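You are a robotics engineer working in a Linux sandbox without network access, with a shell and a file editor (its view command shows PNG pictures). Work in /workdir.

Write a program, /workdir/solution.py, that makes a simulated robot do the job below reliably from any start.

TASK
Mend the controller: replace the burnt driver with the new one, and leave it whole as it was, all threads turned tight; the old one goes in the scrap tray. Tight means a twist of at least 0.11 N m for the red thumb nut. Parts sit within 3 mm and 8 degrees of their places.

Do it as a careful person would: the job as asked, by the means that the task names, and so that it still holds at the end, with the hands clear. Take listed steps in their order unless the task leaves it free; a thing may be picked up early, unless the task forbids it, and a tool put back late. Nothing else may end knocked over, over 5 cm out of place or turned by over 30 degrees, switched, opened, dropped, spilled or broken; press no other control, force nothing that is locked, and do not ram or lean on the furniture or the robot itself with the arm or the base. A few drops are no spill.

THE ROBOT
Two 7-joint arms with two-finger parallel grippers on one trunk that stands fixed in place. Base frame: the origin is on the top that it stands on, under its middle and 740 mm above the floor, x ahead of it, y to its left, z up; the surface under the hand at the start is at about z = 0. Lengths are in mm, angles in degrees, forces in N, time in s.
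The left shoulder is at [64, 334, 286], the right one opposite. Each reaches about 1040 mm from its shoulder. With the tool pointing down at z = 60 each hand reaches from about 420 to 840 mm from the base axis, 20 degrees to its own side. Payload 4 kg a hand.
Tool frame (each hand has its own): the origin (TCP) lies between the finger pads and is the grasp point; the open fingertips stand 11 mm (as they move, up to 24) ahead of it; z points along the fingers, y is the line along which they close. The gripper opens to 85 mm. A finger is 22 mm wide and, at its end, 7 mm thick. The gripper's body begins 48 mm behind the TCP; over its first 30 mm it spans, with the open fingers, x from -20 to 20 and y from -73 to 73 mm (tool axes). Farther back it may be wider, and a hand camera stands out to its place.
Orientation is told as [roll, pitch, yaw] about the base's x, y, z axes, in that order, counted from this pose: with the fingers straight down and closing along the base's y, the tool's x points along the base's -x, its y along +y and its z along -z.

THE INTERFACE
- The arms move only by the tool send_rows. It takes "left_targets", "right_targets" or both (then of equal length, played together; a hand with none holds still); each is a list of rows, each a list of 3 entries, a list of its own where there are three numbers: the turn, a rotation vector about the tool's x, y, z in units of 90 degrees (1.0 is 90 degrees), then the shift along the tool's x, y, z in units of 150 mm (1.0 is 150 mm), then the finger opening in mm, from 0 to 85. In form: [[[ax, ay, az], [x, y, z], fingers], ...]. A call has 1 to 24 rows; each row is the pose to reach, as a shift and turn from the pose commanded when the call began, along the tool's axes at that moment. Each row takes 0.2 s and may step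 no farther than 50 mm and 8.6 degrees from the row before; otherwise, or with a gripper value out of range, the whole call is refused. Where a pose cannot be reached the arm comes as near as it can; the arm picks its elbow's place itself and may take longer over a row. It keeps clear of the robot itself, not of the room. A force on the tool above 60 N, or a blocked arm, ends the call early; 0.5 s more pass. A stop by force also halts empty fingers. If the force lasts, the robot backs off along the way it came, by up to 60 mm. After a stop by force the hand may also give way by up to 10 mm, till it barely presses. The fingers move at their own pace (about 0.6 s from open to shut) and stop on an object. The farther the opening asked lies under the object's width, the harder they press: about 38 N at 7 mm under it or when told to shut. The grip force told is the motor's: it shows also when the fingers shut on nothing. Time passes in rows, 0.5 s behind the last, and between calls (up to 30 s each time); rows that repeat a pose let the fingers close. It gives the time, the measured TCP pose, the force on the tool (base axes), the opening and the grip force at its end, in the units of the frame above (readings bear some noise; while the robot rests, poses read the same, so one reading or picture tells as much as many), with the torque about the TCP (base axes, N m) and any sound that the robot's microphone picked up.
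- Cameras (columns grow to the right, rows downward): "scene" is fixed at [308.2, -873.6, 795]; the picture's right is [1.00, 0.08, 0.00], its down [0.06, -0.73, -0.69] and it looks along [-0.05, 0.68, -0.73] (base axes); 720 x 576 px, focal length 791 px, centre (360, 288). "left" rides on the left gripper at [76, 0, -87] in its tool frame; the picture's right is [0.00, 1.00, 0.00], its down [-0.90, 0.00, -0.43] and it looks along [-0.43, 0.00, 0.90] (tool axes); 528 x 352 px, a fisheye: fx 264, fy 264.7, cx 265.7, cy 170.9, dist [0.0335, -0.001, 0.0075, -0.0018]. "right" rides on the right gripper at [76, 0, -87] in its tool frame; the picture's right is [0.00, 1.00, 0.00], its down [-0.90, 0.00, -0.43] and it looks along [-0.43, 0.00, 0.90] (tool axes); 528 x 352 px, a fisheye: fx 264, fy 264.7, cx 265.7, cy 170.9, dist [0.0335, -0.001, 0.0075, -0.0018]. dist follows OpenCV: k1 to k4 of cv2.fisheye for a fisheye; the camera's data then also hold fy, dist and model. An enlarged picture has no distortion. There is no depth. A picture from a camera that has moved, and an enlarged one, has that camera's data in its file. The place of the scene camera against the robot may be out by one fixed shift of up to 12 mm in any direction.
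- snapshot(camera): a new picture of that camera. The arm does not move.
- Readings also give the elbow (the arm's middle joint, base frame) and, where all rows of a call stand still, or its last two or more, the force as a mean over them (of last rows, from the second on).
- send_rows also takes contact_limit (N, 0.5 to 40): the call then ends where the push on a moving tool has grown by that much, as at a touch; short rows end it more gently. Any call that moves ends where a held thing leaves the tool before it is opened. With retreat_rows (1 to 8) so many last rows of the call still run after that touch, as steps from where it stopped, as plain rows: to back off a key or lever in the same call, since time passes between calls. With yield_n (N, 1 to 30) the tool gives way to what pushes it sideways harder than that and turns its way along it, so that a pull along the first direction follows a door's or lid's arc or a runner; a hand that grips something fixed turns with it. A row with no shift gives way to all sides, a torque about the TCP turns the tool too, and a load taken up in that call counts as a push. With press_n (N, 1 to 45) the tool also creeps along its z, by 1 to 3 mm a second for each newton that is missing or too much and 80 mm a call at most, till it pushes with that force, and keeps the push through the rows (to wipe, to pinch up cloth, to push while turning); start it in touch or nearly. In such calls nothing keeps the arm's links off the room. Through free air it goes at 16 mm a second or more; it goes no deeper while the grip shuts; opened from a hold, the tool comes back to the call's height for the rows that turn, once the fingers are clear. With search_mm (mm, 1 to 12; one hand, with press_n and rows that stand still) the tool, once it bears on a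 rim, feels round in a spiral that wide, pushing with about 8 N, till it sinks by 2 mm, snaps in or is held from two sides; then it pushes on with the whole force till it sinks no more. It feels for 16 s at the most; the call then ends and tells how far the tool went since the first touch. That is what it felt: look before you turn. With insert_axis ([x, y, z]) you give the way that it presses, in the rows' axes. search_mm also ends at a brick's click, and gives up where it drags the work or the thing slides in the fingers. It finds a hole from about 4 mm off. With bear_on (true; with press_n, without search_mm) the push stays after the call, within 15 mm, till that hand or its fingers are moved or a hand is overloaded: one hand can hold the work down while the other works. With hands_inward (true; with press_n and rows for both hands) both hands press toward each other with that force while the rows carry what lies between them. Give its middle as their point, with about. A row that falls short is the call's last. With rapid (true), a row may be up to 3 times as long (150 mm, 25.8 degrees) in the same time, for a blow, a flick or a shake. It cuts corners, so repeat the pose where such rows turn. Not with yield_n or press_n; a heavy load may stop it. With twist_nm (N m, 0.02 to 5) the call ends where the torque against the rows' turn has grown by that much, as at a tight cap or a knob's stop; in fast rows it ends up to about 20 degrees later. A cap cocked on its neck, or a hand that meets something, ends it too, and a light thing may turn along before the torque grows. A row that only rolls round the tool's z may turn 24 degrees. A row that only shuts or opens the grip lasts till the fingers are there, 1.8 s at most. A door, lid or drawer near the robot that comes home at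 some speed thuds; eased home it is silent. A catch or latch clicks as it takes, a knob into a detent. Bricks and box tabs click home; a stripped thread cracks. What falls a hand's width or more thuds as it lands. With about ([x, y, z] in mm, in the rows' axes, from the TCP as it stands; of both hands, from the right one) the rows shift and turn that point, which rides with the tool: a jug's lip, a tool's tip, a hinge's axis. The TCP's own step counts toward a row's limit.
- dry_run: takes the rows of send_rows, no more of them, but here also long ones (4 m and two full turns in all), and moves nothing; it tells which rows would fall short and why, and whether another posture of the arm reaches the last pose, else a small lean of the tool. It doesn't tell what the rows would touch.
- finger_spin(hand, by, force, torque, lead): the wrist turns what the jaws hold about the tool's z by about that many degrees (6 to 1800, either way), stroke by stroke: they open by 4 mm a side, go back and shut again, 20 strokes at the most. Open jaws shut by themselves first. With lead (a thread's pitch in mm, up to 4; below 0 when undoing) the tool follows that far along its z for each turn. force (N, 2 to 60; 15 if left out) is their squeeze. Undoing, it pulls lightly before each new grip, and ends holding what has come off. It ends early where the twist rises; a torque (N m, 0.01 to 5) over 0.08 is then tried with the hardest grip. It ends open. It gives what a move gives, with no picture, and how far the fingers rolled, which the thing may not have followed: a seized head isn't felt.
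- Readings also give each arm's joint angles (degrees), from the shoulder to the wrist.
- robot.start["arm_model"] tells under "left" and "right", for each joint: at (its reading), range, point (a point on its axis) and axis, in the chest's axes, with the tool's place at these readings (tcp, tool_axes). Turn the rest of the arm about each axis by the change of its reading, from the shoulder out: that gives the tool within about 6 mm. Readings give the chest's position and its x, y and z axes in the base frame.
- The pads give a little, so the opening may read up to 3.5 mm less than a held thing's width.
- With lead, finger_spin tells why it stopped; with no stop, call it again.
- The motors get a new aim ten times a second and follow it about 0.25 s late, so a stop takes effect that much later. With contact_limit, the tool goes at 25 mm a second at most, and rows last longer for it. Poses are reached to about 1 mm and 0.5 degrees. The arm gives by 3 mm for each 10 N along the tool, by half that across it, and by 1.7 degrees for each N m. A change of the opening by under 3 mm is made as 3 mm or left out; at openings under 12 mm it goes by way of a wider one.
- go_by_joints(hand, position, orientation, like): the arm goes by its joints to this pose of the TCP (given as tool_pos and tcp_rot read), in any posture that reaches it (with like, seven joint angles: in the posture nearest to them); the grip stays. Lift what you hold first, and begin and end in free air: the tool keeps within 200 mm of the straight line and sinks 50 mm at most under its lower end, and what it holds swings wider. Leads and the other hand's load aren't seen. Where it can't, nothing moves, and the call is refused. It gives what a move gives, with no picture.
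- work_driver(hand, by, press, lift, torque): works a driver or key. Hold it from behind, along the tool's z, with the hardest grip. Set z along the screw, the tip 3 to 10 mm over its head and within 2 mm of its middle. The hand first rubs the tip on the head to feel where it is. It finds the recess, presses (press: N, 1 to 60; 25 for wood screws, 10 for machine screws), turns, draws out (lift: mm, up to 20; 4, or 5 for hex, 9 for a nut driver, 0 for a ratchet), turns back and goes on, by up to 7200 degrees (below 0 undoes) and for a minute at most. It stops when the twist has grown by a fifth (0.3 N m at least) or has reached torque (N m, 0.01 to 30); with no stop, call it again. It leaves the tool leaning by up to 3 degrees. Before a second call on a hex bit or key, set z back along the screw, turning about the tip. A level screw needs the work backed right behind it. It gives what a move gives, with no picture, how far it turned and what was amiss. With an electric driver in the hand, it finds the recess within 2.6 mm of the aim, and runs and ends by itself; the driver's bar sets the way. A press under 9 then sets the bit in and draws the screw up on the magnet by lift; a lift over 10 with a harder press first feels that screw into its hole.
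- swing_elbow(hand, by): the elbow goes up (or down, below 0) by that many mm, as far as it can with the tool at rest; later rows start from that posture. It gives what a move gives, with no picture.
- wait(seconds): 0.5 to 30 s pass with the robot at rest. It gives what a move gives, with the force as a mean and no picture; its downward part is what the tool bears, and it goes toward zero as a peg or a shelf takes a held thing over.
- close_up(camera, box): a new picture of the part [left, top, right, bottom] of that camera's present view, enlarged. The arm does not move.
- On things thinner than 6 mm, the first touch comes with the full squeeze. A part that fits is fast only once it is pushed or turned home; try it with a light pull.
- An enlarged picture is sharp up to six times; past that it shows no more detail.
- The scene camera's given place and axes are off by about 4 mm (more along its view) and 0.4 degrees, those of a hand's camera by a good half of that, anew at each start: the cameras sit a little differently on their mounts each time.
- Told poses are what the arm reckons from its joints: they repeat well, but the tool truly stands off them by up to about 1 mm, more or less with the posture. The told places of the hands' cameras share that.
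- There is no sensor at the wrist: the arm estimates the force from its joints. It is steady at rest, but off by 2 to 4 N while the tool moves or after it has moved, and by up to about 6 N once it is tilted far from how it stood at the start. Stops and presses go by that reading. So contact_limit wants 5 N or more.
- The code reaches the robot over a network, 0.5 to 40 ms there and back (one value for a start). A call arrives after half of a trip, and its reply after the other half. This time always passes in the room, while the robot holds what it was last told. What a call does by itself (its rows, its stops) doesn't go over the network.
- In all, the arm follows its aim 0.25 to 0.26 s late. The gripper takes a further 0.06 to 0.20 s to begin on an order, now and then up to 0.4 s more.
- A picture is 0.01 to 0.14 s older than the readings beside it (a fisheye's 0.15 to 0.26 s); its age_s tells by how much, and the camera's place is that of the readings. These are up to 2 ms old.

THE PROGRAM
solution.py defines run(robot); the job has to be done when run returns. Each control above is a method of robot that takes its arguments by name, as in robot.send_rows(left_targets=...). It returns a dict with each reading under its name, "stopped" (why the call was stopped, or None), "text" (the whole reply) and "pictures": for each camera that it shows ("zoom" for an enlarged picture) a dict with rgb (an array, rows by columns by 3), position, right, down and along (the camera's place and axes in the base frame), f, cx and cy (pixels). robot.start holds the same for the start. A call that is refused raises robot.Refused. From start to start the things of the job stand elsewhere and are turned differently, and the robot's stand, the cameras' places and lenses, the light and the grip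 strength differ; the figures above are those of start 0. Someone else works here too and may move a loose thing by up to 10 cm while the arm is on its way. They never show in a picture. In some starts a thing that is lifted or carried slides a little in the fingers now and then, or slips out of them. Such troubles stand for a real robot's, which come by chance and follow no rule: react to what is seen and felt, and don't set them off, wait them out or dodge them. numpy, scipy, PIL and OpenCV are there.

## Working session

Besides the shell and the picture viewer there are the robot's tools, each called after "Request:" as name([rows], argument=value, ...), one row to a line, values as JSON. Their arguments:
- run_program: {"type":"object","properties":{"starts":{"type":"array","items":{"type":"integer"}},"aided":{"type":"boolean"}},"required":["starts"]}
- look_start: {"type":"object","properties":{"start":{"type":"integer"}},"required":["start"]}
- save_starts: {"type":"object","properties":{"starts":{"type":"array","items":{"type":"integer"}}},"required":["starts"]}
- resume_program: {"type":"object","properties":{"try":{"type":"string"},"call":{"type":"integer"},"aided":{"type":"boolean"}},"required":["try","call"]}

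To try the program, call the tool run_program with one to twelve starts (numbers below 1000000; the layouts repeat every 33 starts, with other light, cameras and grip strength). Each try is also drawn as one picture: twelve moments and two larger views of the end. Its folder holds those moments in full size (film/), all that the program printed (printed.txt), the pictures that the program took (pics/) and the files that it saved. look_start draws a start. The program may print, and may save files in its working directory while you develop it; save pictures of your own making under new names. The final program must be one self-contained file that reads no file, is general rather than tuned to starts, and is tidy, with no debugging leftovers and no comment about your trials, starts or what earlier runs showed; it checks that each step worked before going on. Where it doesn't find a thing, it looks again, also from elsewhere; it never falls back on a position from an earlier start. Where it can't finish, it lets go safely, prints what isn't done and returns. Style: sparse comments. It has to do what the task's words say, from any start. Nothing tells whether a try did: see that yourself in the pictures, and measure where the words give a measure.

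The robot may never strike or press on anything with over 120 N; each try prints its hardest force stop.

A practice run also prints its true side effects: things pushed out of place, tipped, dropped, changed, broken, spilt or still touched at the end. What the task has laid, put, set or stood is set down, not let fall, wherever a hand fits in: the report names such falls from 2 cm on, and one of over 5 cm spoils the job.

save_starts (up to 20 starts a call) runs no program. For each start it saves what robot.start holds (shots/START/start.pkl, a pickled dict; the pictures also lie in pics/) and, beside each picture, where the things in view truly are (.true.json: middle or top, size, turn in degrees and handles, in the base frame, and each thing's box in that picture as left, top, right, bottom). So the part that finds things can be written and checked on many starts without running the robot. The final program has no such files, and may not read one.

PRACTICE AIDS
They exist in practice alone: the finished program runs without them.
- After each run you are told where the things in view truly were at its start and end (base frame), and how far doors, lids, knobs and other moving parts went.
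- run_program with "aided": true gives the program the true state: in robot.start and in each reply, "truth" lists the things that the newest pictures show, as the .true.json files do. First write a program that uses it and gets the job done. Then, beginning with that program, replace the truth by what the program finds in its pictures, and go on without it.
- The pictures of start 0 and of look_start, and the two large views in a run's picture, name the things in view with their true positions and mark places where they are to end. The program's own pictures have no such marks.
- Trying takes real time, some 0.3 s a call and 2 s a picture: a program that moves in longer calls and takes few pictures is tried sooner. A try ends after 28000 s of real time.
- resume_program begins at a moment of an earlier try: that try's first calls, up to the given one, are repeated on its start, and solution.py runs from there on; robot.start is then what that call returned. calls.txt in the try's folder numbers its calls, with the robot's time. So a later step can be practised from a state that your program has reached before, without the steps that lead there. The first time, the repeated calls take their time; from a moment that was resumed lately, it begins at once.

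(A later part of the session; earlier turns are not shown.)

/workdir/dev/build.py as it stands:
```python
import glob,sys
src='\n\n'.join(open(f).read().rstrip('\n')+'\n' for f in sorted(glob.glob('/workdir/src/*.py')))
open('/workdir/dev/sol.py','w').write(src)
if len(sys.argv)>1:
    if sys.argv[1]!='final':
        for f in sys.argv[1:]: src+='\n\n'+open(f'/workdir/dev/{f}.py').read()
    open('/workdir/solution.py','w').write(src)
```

```bash
cd /workdir; cat src/4_arm.py src/5_room.py
```

```text
UPPER_ARM, FOREARM, WRIST = 420.8, 314.4, 329.5
NEAREST, FARTHEST = 246.5, 731.0
PICTURE_AGE = 0.26


def hand_balls(opening):
    """Spheres (x, y, z, radius) that cover a hand, in its frame."""
    half = opening / 2
    pairs = [(0, half + 5, 7, 12), (0, half + 10, 28, 14), (0, half + 16, 55, 18), (0, 42, 82, 24), (-55, 25, 185, 32)]
    middle = [(0, 0, 95, 38), (-82, 0, 114, 26), (52, 0, 117, 26)] + [(0, 0, z, 45) for z in range(135, 340, 48)]
    return np.array(middle + pairs + [(x, -y, z, r) for x, y, z, r in pairs], float)


def hand_blocks(opening):
    """Convex pieces of a hand that its own camera looks past."""
    half, tip = opening / 2, 20 - np.interp(opening, (0, 15, 30, 60, 85), (23.7, 24.2, 23.5, 18.6, 10.9))
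    side = [lattice((-11.7, 11.7), (half - 0.3, half + 7.5), (tip - 0.7, tip + 38)),
            lattice((-12, 12), (half + 5, half + 17), (tip + 7, tip + 40)),
            np.vstack([lattice((-19, 19), (half - 1, half + 24), tip + 36), lattice((-19, 19), (5, 45 + half), 70)])]
    return side + [block * (1, -1, 1) for block in side] + [lattice((-25, 25), (-45, 45), (66, 100))]


def chain(a, b, radius, n):
    t = np.linspace(0, 1, n)[:, None]
    points = np.asarray(a, float)[..., None, :] * (1 - t) + np.asarray(b, float)[..., None, :] * t
    return np.concatenate([points, np.full((*points.shape[:-1], 1), radius)], -1)


class Arm:
    """One arm with its hand and camera. A stance is (x, y, z, yaw, pitch) of the hand, and may add a roll."""

    def __init__(self, robot, side):
        self.robot, self.side, self.reply = robot, side, robot.start
        chest = Frame(robot.start["chest position"], np.transpose(robot.start["chest axes"]))
        joints = chest(robot.start["arm_model"][side]["point"])
        self.shoulder = np.array([*joints[0, :2], joints[1, 2]])
        self.foot = chain(self.shoulder * (1, 1, 0.05), self.shoulder + 35 * UP, 53, 10)
        self.frame = self.measured()
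        self.order = min(self.read("opening"), 85.0)
        self.load = None
        self.lens = View(robot.start["pictures"][side])
        self.mount = self.frame.inverse() @ self.lens.camera
        self.mount.R = spin(rotvec_of(self.mount.R))
        self.calibrated, self.cast = False, 0.0
        self.failed = []

    def read(self, name):
        return self.reply[f"{self.side}_{name}"]

    def measured(self):
        R = Rotation.from_euler("xyz", self.read("tcp_rot"), degrees=True).as_matrix()
        return Frame(np.array(self.read("tool_pos")) - R @ TCP, R)

    @property
    def stance(self):
        return stance_of(self.frame)

    def posture(self, stances):
        """Hand axes, leaning a little where the reach needs it, and that lean."""
        R = Rotation.from_euler("ZYX"[:stances.shape[1] - 3], stances[:, 3:], degrees=True).as_matrix()
        wrist = stances[:, :3] + WRIST * R[:, :, 2] - self.shoulder
        radius = length(wrist[:, :2])
        low, high = (np.sqrt(np.maximum(r ** 2 - wrist[:, 2] ** 2, 0)) for r in (NEAREST, FARTHEST))
        lean = np.degrees((np.clip(radius, np.maximum(low, 170), high) - radius) / WRIST)
        return spin(heading(bearing(wrist) + 90) * lean[:, None]) @ R, np.abs(lean)

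    def frame_at(self, stance):
        return Frame(stance[:3], self.posture(np.array([stance], float))[0][0])

    def radius(self, points):
        return length(points[..., :2] - self.shoulder[:2])

    def polar(self, stances):
        """(bearing, radius, z, twist of the wrist, pitch) about the arm's foot."""
        turn = bearing(stances[..., :2] - self.shoulder[:2])
        twist = wrap(stances[..., 3] - turn - 180)
        return np.stack([turn, self.radius(stances), stances[..., 2], twist, stances[..., 4]], -1)

    def unpolar(self, polars):
        turn, radius, z, twist, pitch = polars.T
        place = self.shoulder + radius[:, None] * heading(turn)
        return np.stack([place[:, 0], place[:, 1], z, turn + twist + 180, pitch], -1)

    def has_failed(self, stances):
        """How often the hand has had trouble at about these stances."""
        return sum((length(stances[:, :2] - one[:2]) < 20) & (np.abs(wrap(stances[:, 3] - one[3])) < 40)
                   for one in self.failed)

    def elbow_circle(self, wrists):
        span = np.clip(length(wrists - self.shoulder), 150, UPPER_ARM + FOREARM - 1)[..., None]
        axis = (wrists - self.shoulder) / length(wrists - self.shoulder)[..., None]
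        out = (UPPER_ARM ** 2 - FOREARM ** 2 + span ** 2) / (2 * span)
        aside = heading(bearing(axis) + 90) * np.sqrt(UPPER_ARM ** 2 - out ** 2)
        return self.shoulder + out * axis, np.cross(axis, aside), aside

    def joint_room(self, stances):
        """How far the joints stay from their limits, and the wrist from flipping over, with the elbow up."""
        R = self.posture(stances)[0]
        wrists = stances[:, :3] + WRIST * R[:, :, 2]
        middle, top, aside = self.elbow_circle(wrists)
        forearm = (middle + top - wrists) / FOREARM
        hinge = np.cross(forearm, R[:, :, 2])
        bend = np.degrees(np.arctan2(length(hinge), (forearm * R[:, :, 2]).sum(1)))
        downward = np.degrees((hinge * aside).sum(1) / length(aside)) - 0.4 * length(stances[:, 4:])
        twist = wrap(bearing(np.einsum("ni,nij->nj", hinge, R)) + 90)
        swivel = bearing(wrists - self.shoulder)
        return np.min([168 - np.abs(swivel), 115 - bend, 163 - np.abs(twist), downward], 0)

    def link_balls(self, wrists, elbows):
        return np.concatenate([chain(self.shoulder, elbows, 58, 7)[..., 2:, :], chain(elbows, wrists, 52, 6)], -2)

    def balls_at(self, stances, opening, load=None, swing=25.0):
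        """For each stance, spheres that cover the hand with its load, the links, and these as the elbow swings."""
        R = self.posture(stances)[0]
        own = hand_balls(opening) if load is None else np.vstack([hand_balls(opening), load.balls])
        hand = np.tile(own, (len(R), 1, 1))
        hand[..., :3] = stances[:, None, :3] + np.einsum("nij,mj->nmi", R, own[:, :3])
        wrists = stances[:, :3] + WRIST * R[:, :, 2]
        middle, top, aside = self.elbow_circle(wrists)
        angle = np.radians(swing).reshape(-1, 1)
        swung = [self.link_balls(wrists, middle + top * np.cos(a) + aside * np.sin(a)) for a in (angle, -angle)]
        return hand, self.link_balls(wrists, middle + top), np.concatenate([hand] + swung, 1)

    def balls(self):
        """Spheres that cover the arm as it stands."""
        hand = hand_balls(self.read("opening"))
        hand[:, :3] = self.frame(hand[:, :3])
        elbow = np.array(self.read("elbow"))
        return np.vstack([hand, chain(self.shoulder, elbow, 58, 9), chain(elbow, self.frame(WRIST * UP), 52, 7)])

    def elbow_aside(self):
        """How far the elbow has swung out of the upright plane, as an angle and a distance."""
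        middle, top, aside = self.elbow_circle(self.frame(WRIST * UP))
        out = np.array(self.read("elbow")) - middle
        return abs(np.degrees(np.arctan2(out @ aside, out @ top))), abs(out @ aside) / length(aside)

    def raise_elbow(self, beyond=22):
        for _ in range(2):
            angle, distance = self.elbow_aside()
            if angle < beyond or distance < 40:
                return
            try:
                self.reply = self.robot.swing_elbow(hand=self.side, by=250)
            except self.robot.Refused:
                return

    def send(self, frames, orders=None, **options):
        """Plays one row for each frame; gives why the call stopped early, if it did."""
        orders = orders or [self.order] * len(frames)
        tool = Frame(self.frame(TCP), self.frame.R @ TOOL_AXES).inverse()
        rows = [[(rotvec_of(tool.R @ f.R @ TOOL_AXES) / 90).tolist(), (tool(f(TCP)) / 150).tolist(), float(order)]
                for f, order in zip(frames, orders)]
        self.reply = self.robot.send_rows(**{f"{self.side}_targets": rows}, **options)
        self.order = orders[-1]
        stopped, reached = self.reply["stopped"], self.measured()
        fell_short = length(reached.p - frames[-1].p) > 3 + 0.7 * length(self.read("wrist_force"))
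        self.frame = reached if stopped or fell_short or "press_n" in options else frames[-1]
        return stopped

    def settle(self, gain=0.5):
        """In free air: draws the reckoned pose toward the noisy reading."""
        now = self.measured()
        shift, turn = now.p - self.frame.p, rotvec_of(now.R @ self.frame.R.T)
        if length(shift) > 2 or length(turn) > 1.5:
            gain = 1.0
        self.frame = Frame(self.frame.p + gain * shift, spin(gain * turn) @ self.frame.R)

    def spaced(self, corners, step=42.0):
        """Frames, at most a row apart, from here through these."""
        frames = []
        for start, end in zip([self.frame] + corners, corners):
            shift, turn = end.p - start.p, rotvec_of(end.R @ start.R.T)
            n = int(np.ceil(max(length(shift) / step, length(turn) / 8.4, 1)))
            frames += [Frame(start.p + shift * t, spin(turn * t) @ start.R) for t in np.arange(1, n + 1) / n]
        return frames

    def line(self, goal, step=30.0, order=None, **options):
        """Goes straight to a frame near by, in one call."""
        frames = self.spaced([goal], max(step, length(goal.p - self.frame.p) / 23.9))
        return self.send(frames, None if order is None else [order] * len(frames), **options)

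    def rise(self, by, step=30.0, **options):
        return self.line(self.frame.shifted(by * UP), step, **options)

    def fingers(self, order):
        self.send([self.frame], [order])
        return self.read("opening")

    def grips(self, thing):
        return 1 < self.read("opening") < length(thing.size[1:]) + 1 and self.read("finger_force") > 5

    def picture(self, points=None, border=8):
        """The whole view, or the part of it round these points enlarged."""
        time.sleep(PICTURE_AGE)
        camera = self.frame @ self.mount
        if points is None:
            view = View(self.robot.snapshot(camera=self.side)["pictures"][self.side], camera, self.cast)
        else:
            pixels = self.lens.pixels(camera.inverse()(points))
            low, high = pixels.min(0), pixels.max(0)
            half = np.clip((high - low).max() / 2 + border, 44, self.lens.size.min() / 2 - 1)
            middle = np.clip((low + high) / 2, half, self.lens.size - half)
            box = [int(v) for v in (*(middle - half), *(middle + half))]
            view = View(self.robot.close_up(camera=self.side, box=box)["pictures"]["zoom"], camera, self.cast)
        for block in hand_blocks(self.read("opening")):
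            view.hide(self.frame(block))
        return view


def stance_of(frame):
    return np.array([*frame.p, bearing(frame.R[:, 1]) - 90, np.degrees(np.arctan2(-frame.R[2, 0], frame.R[2, 2]))])
TRAVEL_HEIGHT, REST_HEIGHT = 110.0, 370.0
CELL = 6
BALL = np.vstack([drum(0, 0, 0, 1, 10), drum(0, 0, (-0.7, 0.7), 0.7, 8), UP, -UP])
CAMERA_POST = np.vstack([chain((-10, 0, 115), (-150, 0, 725), 23, 26), chain((-100, 0, 790), (-160, 0, 780), 65, 2),
                         chain((-85, 14, 95), (52, 14, 95), 18, 9), chain((-85, -14, 95), (52, -14, 95), 18, 9),
                         chain((0, 0, 15), (0, 0, 55), 46, 3)])
LEAFLET_FACE = on_leaflet(lattice(np.linspace(-202, 202, 9), np.linspace(20, 280, 6)))


def outside(*depths):
    """Distance from a convex body, given how far beyond each of its faces a point lies."""
    depths = np.stack(depths, -1)
    return length(np.maximum(depths, 0)) + np.minimum(depths.max(-1), 0)


def gap_between(balls, others):
    low, high = balls[..., :3].min((0, 1)) - 200, balls[..., :3].max((0, 1)) + 200
    gap = np.full(len(balls), 200.0)
    for other in others[((others[:, :3] > low) & (others[:, :3] < high)).all(1)]:
        gap = np.minimum(gap, (length(balls[..., :3] - other[:3]) - balls[..., 3]).min(1) - other[3])
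    return gap


class Room:
    """What stands round the arms: where the table is bare and where a hand may go."""

    def __init__(self, arms, things):
        self.arms, self.things = arms, things
        self.fixed = np.vstack([CAMERA_POST] + [arm.foot for arm in arms])
        self.cells = floor_grid((150, 0), 900, CELL)
        self.table, self.bare, self.seen = (np.zeros(self.cells.shape[:2], bool) for _ in range(3))
        self.visited = np.vstack([self.fixed] + [arm.balls() for arm in arms])
        self.leaflet = self.walls = self.rim = None
        self.bumps = []
        # Until the leaflet is measured, the arms stay above its top.
        self.lowest = 280
        self.random = np.random.default_rng(0)

    def partner(self, arm):
        return self.arms[arm is self.arms[0]]

    def mask_robot(self, view, viewer=None):
        for ball in np.vstack([self.fixed] + [arm.balls() for arm in self.arms if arm is not viewer]):
            if view.camera.inverse()(ball[:3])[2] > ball[3]:
                view.hide(ball[:3] + ball[3] * BALL)
        return view

    def note(self, view):
        """Adds a wide view to the map of the table."""
        vote = votes([view.without([self.leaflet(LEAFLET_FACE)] if self.leaflet else [])], "table", self.cells)
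        vote[length(self.cells - view.camera.p) > 3 * view.camera.p[2]] = 0
        self.seen |= vote != 0
        self.table |= cv2.morphologyEx((vote > 0.3).astype(np.uint8), cv2.MORPH_OPEN, np.ones((3, 3))) > 0
        self.bare = self.table & (vote > -0.6)
        _, labels, stats, _ = cv2.connectedComponentsWithStats(self.table.astype(np.uint8))
        wide = self.cells[self.table & (stats[labels, cv2.CC_STAT_AREA] > 150)]
        feet = [arm.shoulder for arm in self.arms] + [np.zeros(3)]
        self.rim = cv2.convexHull(np.vstack([wide, *feet])[:, :2].astype(np.float32))[:, 0]
        self.place_walls()

    def map_anew(self, views):
        self.table[:] = False
        for view in views:
            self.note(view)

    def place_walls(self):
        """A wall may stand anywhere behind the leaflet, beyond the table seen so far."""
        angles = np.arange(0, 360, 15) if self.leaflet is None else self.leaflet.yaw + 90 + np.arange(-21, 22, 3)
        normals = heading(angles)
        reached, *bumped = ((balls[:, :3] @ normals.T + balls[:, 3:]).max(0) for balls in (self.visited, *self.bumps))
        seen = np.min([(self.rim @ normals[:, :2].T).max(0)] + [extent - 30 for extent in bumped], 0)
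        self.walls = normals, np.maximum(seen, reached + 15)

    def note_bump(self, arm):
        """What an arm meets behind the leaflet is taken for a wall."""
        if self.leaflet and self.leaflet.inverse()(arm.frame.p)[1] > 0:
            self.bumps.append(arm.balls())
            self.place_walls()

    def on_table(self, point, margin=0):
        if self.leaflet and (np.abs(self.leaflet.inverse()(point)[:2]) < (195, 85)).all():
            return False
        return cv2.pointPolygonTest(self.rim, (float(point[0]), float(point[1])), True) > margin

    def bareness(self, points, mover):
        """How far the table is bare round each point."""
        free = self.bare.copy() if mover.held else self.table | mover.covers(self.cells, 25)
        for thing in self.things:
            if thing is not mover and thing.frame is not None and not thing.fitted:
                free &= ~thing.covers(self.cells, 12)
        index = np.clip(np.rint((points - self.cells[0, 0]) / CELL).astype(int), 0, len(free) - 1)
        return CELL * cv2.distanceTransform(free.astype(np.uint8), cv2.DIST_L2, 5)[index[..., 0], index[..., 1]]

    def clearance(self, arm, stances, opening, load=None, lean=8.0, swing=25.0, others=False, beside=None, slack=0):
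        """The room left round the arm at each stance; below zero it cannot go there."""
        stances = np.atleast_2d(stances)
        hand, links, whole = arm.balls_at(stances, opening, load, swing)
        partner = self.partner(arm)
        points, radii = whole[..., :3], whole[..., 3]
        gaps = [(lean + slack - arm.posture(stances)[1]) * 8, 2 * arm.joint_room(stances),
                gap_between(hand, self.fixed), gap_between(links, CAMERA_POST),
                gap_between(whole, partner.foot) - 15 + slack, (points[..., 2] - radii).min(1) - self.lowest,
                ((self.walls[1] - points @ self.walls[0].T).min(-1) - radii).min(1) - 10]
        if self.leaflet:
            x, y, z = np.moveaxis(self.leaflet.inverse()(points), -1, 0)
            slant = np.maximum.reduce([(-96 - y + 0.53 * z) / 1.132, (y - 100 + 0.19 * z) / 1.018, z - 268])
            gaps.append((outside(np.abs(x) - 210, slant) - radii).min(1) - 10)
        if others:
            # The robot keeps its elbows clear by itself, so their near misses count for little.
            gap = gap_between(whole, partner.balls()) - 10
            gaps += [np.maximum(gap, gap / 4), gap_between(hand, partner.balls()) - 10]
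        for thing in self.things if beside else ():
            if thing is not beside and thing.frame is not None:
                depths = np.abs(thing.frame.inverse()(hand[..., :3]) - thing.size * UP / 2) - thing.size / 2
                gap = (outside(*np.moveaxis(depths, -1, 0)) - hand[..., 3]).min(1) + 3
                gaps.append(np.where(thing.covers(stances[:, :3]), np.inf, gap))
        return np.min(gaps, 0)

    def route(self, arm, goal, opening):
        """Stances, a row apart, that lead round the arm's foot and over the work to the goal."""
        if self.clearance(arm, goal, opening, arm.load, others=True, slack=15) < -8:
            raise Trouble(f"the {arm.side} arm has no room there")
        first, last = arm.polar(arm.stance), arm.polar(goal)
        ends = self.clearance(arm, [arm.stance, goal], opening, arm.load, others=True)
        height = max(TRAVEL_HEIGHT, 85 - arm.load.held.p[2] if arm.load else 0)
        limits = (-165, 200, height, -155, -60), (165, 760, 450, 155, 60)

        def lifted(polar, z=height):
            return np.array([*polar[:2], max(polar[2], z), *polar[3:]])

        def rows(vias):
            corners = [first, lifted(first), *vias, lifted(last), last]
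            path = [first[None]]
            for a, b in zip(corners, corners[1:]):
                turn, out, up, twist, pitch = b - a
                travel = length(np.array([np.radians(turn) * max(a[1], b[1]), out, up]))
                n = int(np.ceil(max(travel / 36, np.hypot(turn + twist, pitch) / 7.2, abs(twist) / 11) - 0.01))
                path.append(np.linspace(a, b, n + 1)[1:])
            return arm.unpolar(np.vstack(path))

        def judged(vias):
            """How much room the way lacks in all, and the least that it has."""
            fine = np.repeat(rows(vias), 2, 0)
            room = self.clearance(arm, (fine[1:] + fine[:-1]) / 2, opening, arm.load, others=True)
            count = np.arange(len(room))
            wanted = np.minimum(12, np.minimum(ends[0] + count, ends[1] + count[::-1])) - 2
            return length(np.maximum(wanted - room, 0)), room.min(), vias

        a, b = lifted(first), lifted(last)
        plans = [np.linspace(a, b, 5)[1:4]] + [np.linspace(lifted(a, z), lifted(b, z), 3) for z in (200, REST_HEIGHT)]
        for mix in itertools.product((0, 1), (0, 1), (0, 1), (0, 0.5, 1), (0.5,)):
            via = a + (b - a) * mix
            plans.append(np.array([(a + via) / 2, via, (via + b) / 2]))
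        for z, early, late in itertools.product((200, REST_HEIGHT), (-25, 0, 25), (-25, 0, 25)):
            vias = np.linspace(lifted(a, z), lifted(b, z), 4)
            vias[:, :2] = (a[0] + early, a[1]), (a[0] + early, 230), (b[0] + late, 230), (b[0] + late, b[1])
            plans.append(vias)
        plans.sort(key=lambda vias: len(rows(vias)))
        best = judged(plans.pop(0))
        for count in range(600):
            lack, least, vias = best
            if lack == 0 or count > 200 and least > min(3, ends.min()):
                break
            nudge = self.random.normal(size=(self.random.choice((1, len(vias))), 5)) * (15, 80, 60, 50, 5)
            nudge *= self.random.random() * (self.random.random(nudge.shape) < 0.4) * 2
            vias = plans.pop(0) if plans else np.clip(vias + nudge, *limits)
            best = min(best, judged(vias), key=lambda result: result[0])
        if best[1] < min(0, ends.min()) - 3:
            raise Trouble(f"the {arm.side} arm has no clear way there")
        return rows(best[2])[1:]

    def lookouts(self, arm, points):
        """Stances from which the hand's camera sees these points, with the share that each sees."""
        low = max(210, self.lowest + 32)
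        polars = self.random.uniform((-150, 200, low, -140, 0), (150, 640, 360, 140, 0), (2500, 5))
        stances = arm.unpolar(polars)
        stances = stances[length(stances[:, None, :2] - points[:, :2]).min(1) < 260][:500]
        if len(stances):
            stances = stances[self.clearance(arm, stances, 85, lean=4) > 25]
        shares = []
        for stance in stances:
            camera = level(*stance[:4]) @ arm.mount
            pixels = arm.lens.pixels(camera.inverse()(points)) / arm.lens.size
            rays, balls = points - camera.p, self.fixed[:, :3] - camera.p
            nearest = rays[:, None] * np.clip(rays @ balls.T / length(rays)[:, None] ** 2, 0, 1)[..., None]
            unblocked = (length(nearest - balls) > self.fixed[:, 3] + 8).all(1)
            inside = ((pixels > (0.12, 0.05)) & (pixels < (0.88, 0.58))).all(1)
            shares.append((unblocked * inside * ramp(length(rays), 1100, 300)).mean())
        return stances, np.array(shares)
```

```bash
cd /workdir; ls runs/036_start101 runs/036_start101/pics | head -30; cat runs/036_start101/printed.txt; wc -l runs/036_start101/calls.txt; sed -n 1,5p runs/036_start101/calls.txt | cut -c1-300; cat dev/hook.py
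```

```text
runs/036_start101:
calls.txt
film
film.png
pics
printed.txt
solution.py

runs/036_start101/pics:
000_left.json
000_left.png
000_right.json
000_right.png
000_scene.json
000_scene.png
003_scene.json
003_scene.png
004_left.json
004_left.png
005_right.json
005_right.png
007_zoom.json
007_zoom.png
010_left.json
010_left.png
016_zoom.json
016_zoom.png
020_zoom.json
020_zoom.png
032_zoom.json
put the burnt driver in the scrap tray: the left arm does not get there
put the burnt driver in the scrap tray: the left arm does not get there
put the burnt driver in the scrap tray: the left arm does not get there
put the burnt driver in the scrap tray: the left arm does not get there
put the burnt driver in the scrap tray: the left arm does not get there
put the burnt driver in the scrap tray: the left arm does not get there
Not done: put the burnt driver in the scrap tray; fit the new driver; put the hood back; tighten the second thumb nut; tighten the first thumb nut; slide the controller back; take the hands away
288 runs/036_start101/calls.txt
1 0.9 s send_rows
2 1.8 s send_rows
3 1.8 s snapshot
4 2.2 s snapshot
5 2.5 s snapshot
import pickle, traceback, builtins, time, os
_S = {'n': 0, 'truth': None, 'step': ''}
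def log(*a):
    with open('log.txt', 'a') as f: builtins.print(*a, file=f)
def print(*a):
    log('PRINT', *a); builtins.print(str(a[0])[:110])
def _f(v, n=1): return ' '.join(f'{x:.{n}f}' for x in v)
def _fr(f): return 'None' if f is None else f'{_f(f.p)} y{f.yaw:.1f} t{f.tilt:.1f}'
_N = {'plotter controller': 'C', 'fan hood': 'H', 'driver': 'D', 'burnt driver': 'B', 'red thumb nut': 'N', 'scrap tray': 'T', 'leaflet': 'L'}
class Proxy:
    def __init__(s, r): s.r = r; s.start = r.start; s.Refused = r.Refused
    def __getattr__(s, name):
        def call(**k):
            try: r = getattr(s.r, name)(**k)
            except s.r.Refused as e: log('REFUSED', name, e); raise
            _S['n'] += 1
            h = k.get('hand') or ('left' if 'left_targets' in k else 'right' if 'right_targets' in k else None)
            fs = [f.name for f in traceback.extract_stack()[:-1] if f.name not in ('call', 'send', 'line', 'w', '<lambda>')][-2:]
            if h:
                o = {a: b for a, b in k.items() if not a.endswith('targets') and a != 'hand'}
                extra = ' '.join(l for l in r['text'].split('\n') if not l.startswith(('left', 'right', 'chest', 'clock', 'stopped', 'truth')))[:150]
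                log(f"#{_S['n']} t{r['clock']} {'/'.join(fs)} {h[0]}{len(k.get(h + '_targets', []))} {o or ''} p {_f(r[h + '_tool_pos'])} r {_f(r[h + '_tcp_rot'])} F {_f(r[h + '_wrist_force'])} Tz {r[h + '_wrist_torque'][2]} o{r[h + '_opening']} g{r[h + '_finger_force']} q {_f(r[h + '_joint angles'], 0)}", ('STOP ' + r['stopped'][:130]) if r['stopped'] else '', extra)
            else:
                _S['truth'] = r.get('truth')
                log(f"#{_S['n']} t{r.get('clock')} {'/'.join(fs)} {name} {k.get('camera')}", 'TRUE', ' | '.join(f"{_N[t['name']]} {_f(t['centre'], 0)} y{t['yaw']:.0f} t{t['tilt']}" for t in r.get('truth') or [] if 'centre' in t and t['name'] in _N))
            return r
        return call
def _wrap(cls, name, after):
    old = getattr(cls, name)
    def w(*a, **k):
        r = old(*a, **k); after(r, *a); return r
    setattr(cls, name, w)
def _keep(v):
    if not hasattr(v, 'n'): v.n = _S['n']; v.truth = _S['truth']
def _dump(v, **k):
    os.makedirs('v', exist_ok=True)
    d = dict(v.__dict__); d['colours'] = None; d['clear'] = cv2.imencode('.png', v.clear.astype(np.uint8))[1]; d['rgb'] = cv2.imencode('.png', v.rgb)[1]; d['camera'] = (v.camera.p, v.camera.R)
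    pickle.dump((d, k), open(f'v/{v.n:04d}_{k["kind"]}.pkl', 'wb'))
_wrap(View, '__init__', lambda r, v, *a: (_keep(v), _S.update(view=v)))
_fit = fit
def fit(view, parts, guess, *a, **k):
    r = _fit(view, parts, guess, *a, **k); view.best = max(getattr(view, 'best', 0), r[1]); return r
_match = match
def match(views, pattern, *a, **k):
    r = _match(views, pattern, *a, **k); a[1] == 60 and pattern is FALLEN_HOOD_PATTERN or log('   match', [n for n, p in globals().items() if p is pattern][0], _fr(r[0]), f'{r[1]:.2f}'); return r
_pr = lambda f: None if f is None else (f.p, f.R)
def _meas(r, s, t, arm, *a):
    v = _S['view']; log('   MEASURE', t.name, r, _fr(t.frame), f'share {v.best:.2f}')
    _dump(v, kind=t.name.split()[0] + ('open' if t.pattern is OPEN_PATTERN else ''), frame=_pr(t.frame), hand=_pr(arm.frame), side=arm.side, ok=r, filled=list(s.controller.filled), step=_S['step'])
def _held(r, s, arm, *a):
    v = _S['view']; t = arm.load; f = arm.frame @ t.held; c = f(t.size * UP / 2)
    tt = sorted([x for x in v.truth or [] if 'centre' in x and abs(x['size'][2] - t.size[2]) < 1], key=lambda x: length(x['centre'] - c))
    log('   HELD', t.name, r, _f(stance_of(t.held.inverse())), f'share {v.best:.2f}', *([f"err {_f((c - tt[0]['centre']) @ arm.frame.R)} tt{tt[0]['tilt']}"] if tt else []))
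    _dump(v, kind='held' + t.name.split()[0], frame=_pr(f), hand=_pr(arm.frame), side=arm.side, ok=r, ctl=_pr(s.controller.frame), filled=list(s.controller.filled))
def _cal(r, s, arm):
    v = _S['view']; log('   CAL', arm.side, arm.calibrated, _f(arm.mount.p), f'{v.best:.2f}'); _dump(v, kind='cal', hand=_pr(arm.frame), opening=arm.read('opening'), mount=_pr(arm.mount), side=arm.side)
_wrap(Sight, 'measure', _meas); _wrap(Sight, 'measure_held', _held); _wrap(Sight, 'calibrate', _cal)
_wrap(Sight, 'scene_view', lambda v, *a: _dump(v, kind='scene')); _wrap(Sight, 'hand_view', lambda v, *a: _dump(v, kind='wide'))
_wrap(Sight, 'spot', lambda r, s, t, *a: t.pattern or a[1] == 60 or log('   spot', t.name, _fr(r)))
_wrap(Hands, 'choose_grip', lambda r, s, t, *a: log('   grip', t.name, r[0].side, _f(r[1]), r[2]))
_wrap(Job, 'choose_stroke', lambda r, *a: log('   stroke', r[0].side, _f(r[1]), r[2]))
_wrap(Job, 'touch_socket', lambda r, s, arm, *a: log('   pins off', _f(s.socket().inverse()((arm.frame @ s.spare.held).p), 2)))
_wrap(Hands, 'lower', lambda r, *a: log(f'   lower short {r:.1f}'))
_wrap(Job, 'stroke', lambda r, s, arm, *a: log('   swivel %.0f' % arm.elbow_aside()[0]) if _S['n'] % 5 == 0 else 0)
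_att = Job.attempt
def _attempt(s, name, step):
    log('=====', name); _S['step'] = name; _S['job'] = s
    rb = s.robot; s.robot = None
    for a in s.arms: a.robot = None
    try: pickle.dump(_state(s), open(f'state_{_S["n"]}.pkl', 'wb'))
    finally:
        s.robot = rb
        for a in s.arms: a.robot = rb
    return _att(s, name, step)
def _state(s):
    import io
    class P(pickle.Pickler):
        def persistent_id(p, o):
            if isinstance(o, type) and globals().get(o.__name__) is o: return o.__name__
            if isinstance(o, list):
                for n in ('OPEN_PATTERN', 'CLOSED_PATTERN', 'HOODED_PATTERN'):
                    if globals()[n] is o: return n
    b = io.BytesIO(); P(b).dump(s); import zlib; return zlib.compress(b.getvalue(), 1)
Job.attempt = _attempt
_run = run
RESUME = None
def run(robot):
    try:
        if RESUME:
            import io, zlib
            class U(pickle.Unpickler):
                def persistent_load(p, n): return globals()[n]
            old = U(io.BytesIO(zlib.decompress(pickle.load(open(f'/workdir/runs/{RESUME[0]}/state_{RESUME[1]}.pkl', 'rb'))))).load(); _S['n'] = RESUME[1]
            def init(s, rb):
                s.__dict__.update(old.__dict__); s.robot = rb
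                for a in s.arms: a.robot = rb
            Job.__init__ = init; st = Job.steps; Job.steps = lambda s: st(s)[RESUME[2]:RESUME[3]]
        _run(Proxy(robot))
    except Exception: log(traceback.format_exc()); builtins.print('EXC', traceback.format_exc()[-250:])
_route = Room.route
def _rt(s, arm, goal, opening):
    t = time.process_time()
    try: return _route(s, arm, goal, opening)
    except Trouble:
        job = _S['job']; rb = job.robot; job.robot = None
        for a in job.arms: a.robot = None
        job.fail = (arm.side, goal, opening); pickle.dump(_state(job), open(f'route_{_S["n"]}.pkl', 'wb')); job.robot = rb
        for a in job.arms: a.robot = rb
        log('   NOROUTE', arm.side, _f(arm.stance), '->', _f(goal), _f(s.clearance(arm, [arm.stance, goal], opening, arm.load, others=True)), _f(s.clearance(arm, [arm.stance, goal], opening, arm.load))); raise
    finally:
        if time.process_time() - t > 1: log(f'   slow route {time.process_time() - t:.1f}')
Room.route = _rt
_wrap(Arm, 'picture', lambda v, *a: _S.update(pics=_S.get('pics', [])[-1:] + [v]))
_lie = lie_of
def lie_of(t, views, place):
    t0 = time.process_time(); r = _lie(t, views, place); f = r or place; c = f(t.size * UP / 2)
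    tt = sorted([x for v in views for x in v.truth or [] if 'centre' in x and x['name'].split()[-1] == t.name.split()[-1]], key=lambda x: length(x['centre'] - c))
    log('   INSPECT', t.name, _f(c), f'tilt {f.tilt:.0f} yaw {f.yaw:.0f}' if r else 'NONE', *([f"true {_f(tt[0]['centre'], 0)} tilt {tt[0]['tilt']} yaw {tt[0]['yaw']:.0f}"] if tt else []))
    for v in views: _dump(v, kind='insp' + t.name.split()[0], frame=_pr(f), place=_pr(place))
    return r
```

```bash
cd /workdir; sed -n '110,288p' runs/036_start101/calls.txt | awk '{printf "%s:%s:%s ", $1,$2,substr($4,1,6)} END{print ""}'; ls runs/036_start101/pics | grep png | tr '\n' ' '
```

```text
110:306.1:send_r 111:307.2:send_r 112:308.1:send_r 113:310.6:send_r 114:310.9:close_ 115:311.9:close_ 116:314.8:send_r 117:315.0:close_ 118:316.2:send_r 119:317.3:send_r 120:318.2:send_r 121:320.3:send_r 122:322.5:send_r 123:325.1:send_r 124:325.9:swing_ 125:326.7:swing_ 126:327.4:send_r 127:328.3:swing_ 128:329.1:swing_ 129:329.8:send_r 130:330.6:swing_ 131:331.4:swing_ 132:332.1:send_r 133:332.9:swing_ 134:333.7:swing_ 135:333.7:snapsh 136:337.4:send_r 137:339.5:swing_ 138:340.2:send_r 139:342.8:send_r 140:343.7:send_r 141:344.6:send_r 142:345.4:send_r 143:345.7:close_ 144:346.8:send_r 145:347.9:send_r 146:348.9:send_r 147:352.4:send_r 148:353.3:swing_ 149:354.1:swing_ 150:354.8:send_r 151:355.6:swing_ 152:356.4:swing_ 153:357.1:send_r 154:358.0:swing_ 155:358.8:swing_ 156:359.5:send_r 157:360.3:swing_ 158:361.1:swing_ 159:361.1:snapsh 160:364.8:send_r 161:366.9:swing_ 162:367.6:send_r 163:370.2:send_r 164:371.5:send_r 165:372.4:send_r 166:373.2:send_r 167:373.5:close_ 168:374.2:send_r 169:375.4:send_r 170:376.3:send_r 171:378.9:send_r 172:379.6:send_r 173:380.3:send_r 174:381.0:send_r 175:381.0:snapsh 176:384.9:send_r 177:385.6:send_r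 178:388.5:send_r 179:389.4:send_r 180:390.3:send_r 181:391.1:send_r 182:391.4:close_ 183:392.1:send_r 184:394.0:send_r 185:395.1:send_r 186:398.6:send_r 187:401.3:send_r 188:403.1:swing_ 189:405.4:send_r 190:406.4:swing_ 191:407.2:swing_ 192:407.9:send_r 193:408.7:swing_ 194:409.5:swing_ 195:410.2:send_r 196:411.0:swing_ 197:411.8:swing_ 198:412.5:send_r 199:413.3:swing_ 200:414.1:swing_ 201:414.1:snapsh 202:417.8:send_r 203:419.6:swing_ 204:420.4:send_r 205:422.8:send_r 206:423.9:send_r 207:424.8:send_r 208:425.6:send_r 209:427.0:swing_ 210:427.3:close_ 211:428.4:send_r 212:429.5:send_r 213:430.6:send_r 214:433.5:send_r 215:434.9:swing_ 216:437.5:send_r 217:438.5:swing_ 218:439.3:swing_ 219:440.0:send_r 220:440.8:swing_ 221:441.6:swing_ 222:442.3:send_r 223:443.1:swing_ 224:443.9:swing_ 225:444.6:send_r 226:445.4:swing_ 227:446.2:swing_ 228:446.2:snapsh 229:449.9:send_r 230:451.8:swing_ 231:452.5:send_r 232:455.0:send_r 233:455.9:send_r 234:456.8:send_r 235:457.6:send_r 236:459.1:swing_ 237:459.4:close_ 238:460.1:send_r 239:461.2:send_r 240:462.3:send_r 241:466.9:send_r 242:467.7:swing_ 243:468.5:swing_ 244:469.2:send_r 245:470.1:swing_ 246:470.9:swing_ 247:471.6:send_r 248:472.4:swing_ 249:473.2:swing_ 250:473.9:send_r 251:474.8:swing_ 252:475.6:swing_ 253:476.5:send_r 254:477.4:send_r 255:478.3:send_r 256:479.2:send_r 257:480.1:send_r 258:481.0:send_r 259:481.9:send_r 260:482.9:send_r 261:483.8:send_r 262:484.7:send_r 263:485.6:send_r 264:486.5:send_r 265:487.4:send_r 266:488.3:send_r 267:489.2:send_r 268:490.1:send_r 269:491.0:send_r 270:491.9:send_r 271:492.9:send_r 272:493.9:send_r 273:495.1:send_r 274:495.9:send_r 275:496.9:send_r 276:497.8:send_r 277:498.6:send_r 278:499.6:send_r 279:500.5:send_r 280:501.4:send_r 281:502.3:send_r 282:503.2:send_r 283:504.1:send_r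 284:505.1:send_r 285:506.4:send_r 286:507.3:send_r 287:510.8:send_r 288:512.5:swing_ 
000_left.png 000_right.png 000_scene.png 003_scene.png 004_left.png 005_right.png 007_zoom.png 010_left.png 016_zoom.png 020_zoom.png 032_zoom.png 043_zoom.png 054_zoom.png 065_zoom.png 070_scene.png 082_zoom.png 093_zoom.png 102_zoom.png 111_zoom.png 119_zoom.png 124_scene.png 132_zoom.png 137_zoom.png 139_scene.png 146_zoom.png 147_zoom.png 150_zoom.png 169_scene.png 177_zoom.png 194_scene.png 202_zoom.png 211_scene.png 218_zoom.png 238_scene.png 247_zoom.png 266_scene.png 275_zoom.png 
```

View /workdir/runs/036_start101/film.png

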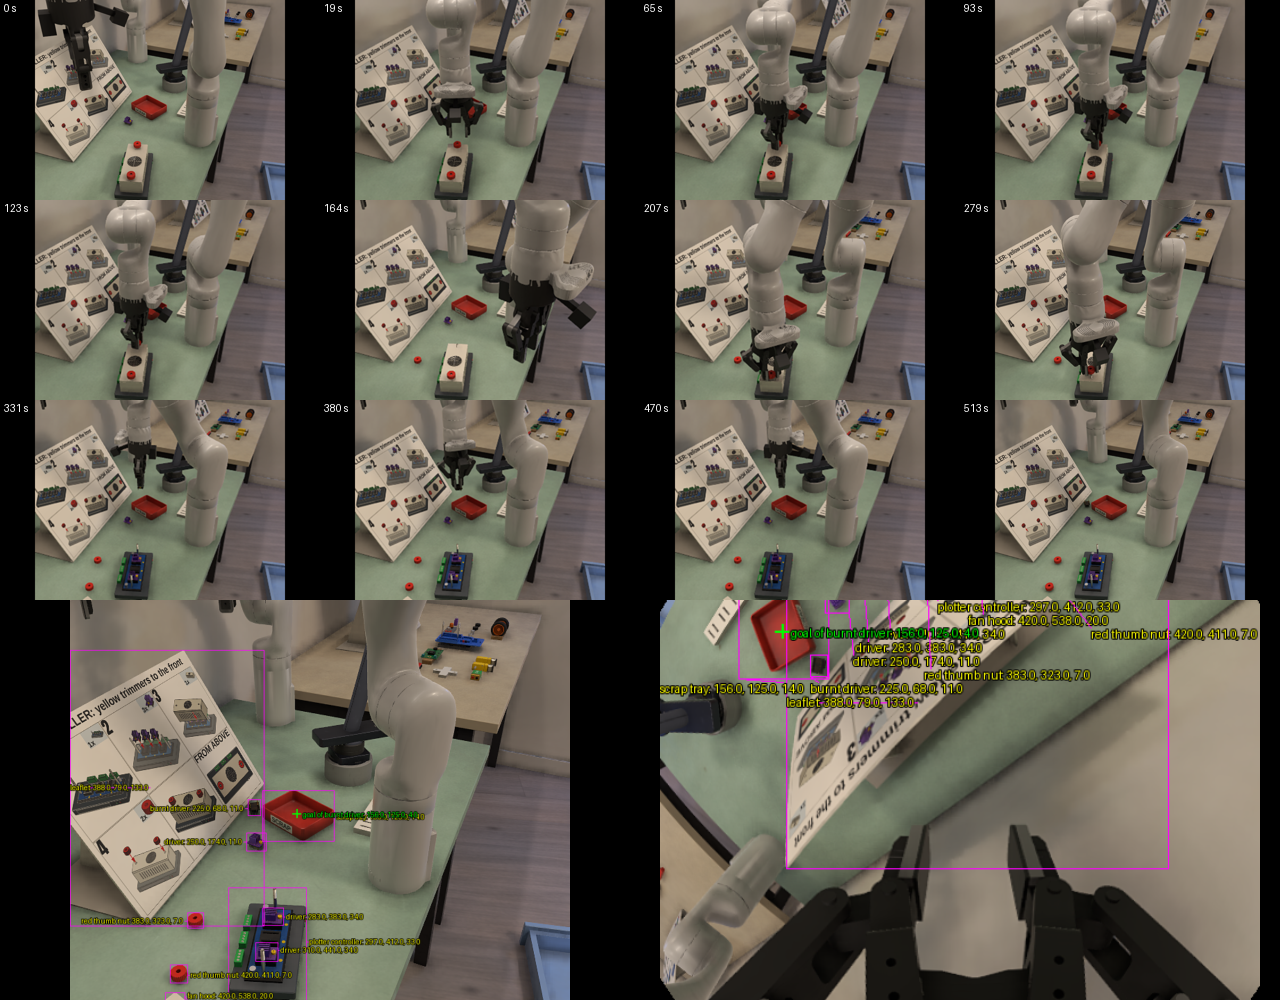

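```bash
cd /workdir; cp solution.py bak/solution_final_036.py; python3 dev/build.py hook; cat dev/lg.py; cat dev/ins.sh
```

```text
import sys,re,glob
# lg.py run from to [things] [-q]
a=sys.argv[1:]; d=glob.glob(f'/workdir/runs/*{a[0]}')[-1] if not a[0].startswith('runs') else a[0]
lo,hi=int(a[1]),int(a[2]); th=a[3] if len(a)>3 else ''; n=0
for l in open(d+'/log.txt'):
    l=l.rstrip(); m=re.match(r'#(\d+)',l)
    if m: n=int(m[1])
    if not lo<=n<=hi: continue
    if 'TRUE' in l:
        h,t=l.split('TRUE'); l=h.split()[0]+' '+' '.join(h.split()[-2:])+' '+'|'.join(x.strip() for x in t.split('|') if x.strip()[:1] in th and x.strip())
    if '-q' not in a: l=re.sub(r' q( -?\d+){7}','',l)
    l=re.sub(r"\{'(\w)\w+': ([\d.]+)\}",r'\1\2',l); l=l.replace('_PATTERN','').replace(' t0.0','').replace('  ',' ')
    print(l[:200])
for s in "$@"; do echo "== $s"; awk '/^#/{n=$1} /INSPECT/{print n,$0} /PRINT/{print n,$0}' /workdir/runs/$s/log.txt | sed -E 's/ +INSPECT [a-z ]+/ /; s/(\.[0-9]) / /g; s/ share//; s/tilt /t/g; s/ yaw -?[0-9]+//g; s/PRINT [a-z ]*: the//; s/=====//' | head -${N:-40} | tr '\n' ';'; echo; done
```

Request:
run_program(starts=[101], aided=true)

```text
start 101: the program ran to its end; ended at 511 s after 290 calls; force stops 0; side effects: none; picture: runs/037_start101/film.png
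truly, at the start (base frame, mm): plotter controller middle [297.0, 413.0, 33.0], turned -115.0 degrees; fan hood middle [297.0, 413.0, 36.0], turned -115.0 degrees; driver middle [250.0, 174.0, 11.0], turned -141.0 degrees; red thumb nut middle [321.0, 463.0, 63.0], turned -115.0 degrees; red thumb nut middle [273.0, 362.0, 63.0], turned -115.0 degrees; scrap tray top [156.0, 125.0, 4.0], turned 115.0 degrees; leaflet middle [388.0, 79.0, 133.0], turned -130.0 degrees; scrap tray middle [156.0, 125.0, 14.0], turned 115.0 degrees
truly, at the end (base frame, mm): plotter controller middle [297.0, 412.0, 33.0], turned -115.0 degrees; fan hood middle [403.0, 556.0, 20.0], turned -61.0 degrees; driver middle [310.0, 441.0, 34.0], turned -115.0 degrees; driver middle [283.0, 383.0, 34.0], turned -115.0 degrees; driver middle [250.0, 174.0, 11.0], turned -141.0 degrees; red thumb nut middle [438.0, 429.0, 7.0], turned 3.0 degrees; red thumb nut middle [383.0, 324.0, 7.0], turned -2.0 degrees; burnt driver middle [204.0, 49.0, 11.0], turned -108.0 degrees; scrap tray top [156.0, 125.0, 4.0], turned 115.0 degrees; leaflet middle [388.0, 79.0, 133.0], turned -130.0 degrees; scrap tray middle [156.0, 125.0, 14.0], turned 115.0 degrees
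put the burnt driver in the scrap tray: the left arm does not get there
put the burnt driver in the scrap tray: the left arm does not get there
put the burnt driver in the scrap tray: the left arm does not get there
put the burnt driver in the scrap tray: the left arm does not get there
put the burnt driver in the scrap tray: the left arm does not get there
put the burnt driver in the scrap tray: the left arm does not get there
Not done: put the burnt driver in the scrap tray; fit the new driver; put the hood back; tighten the second th
```

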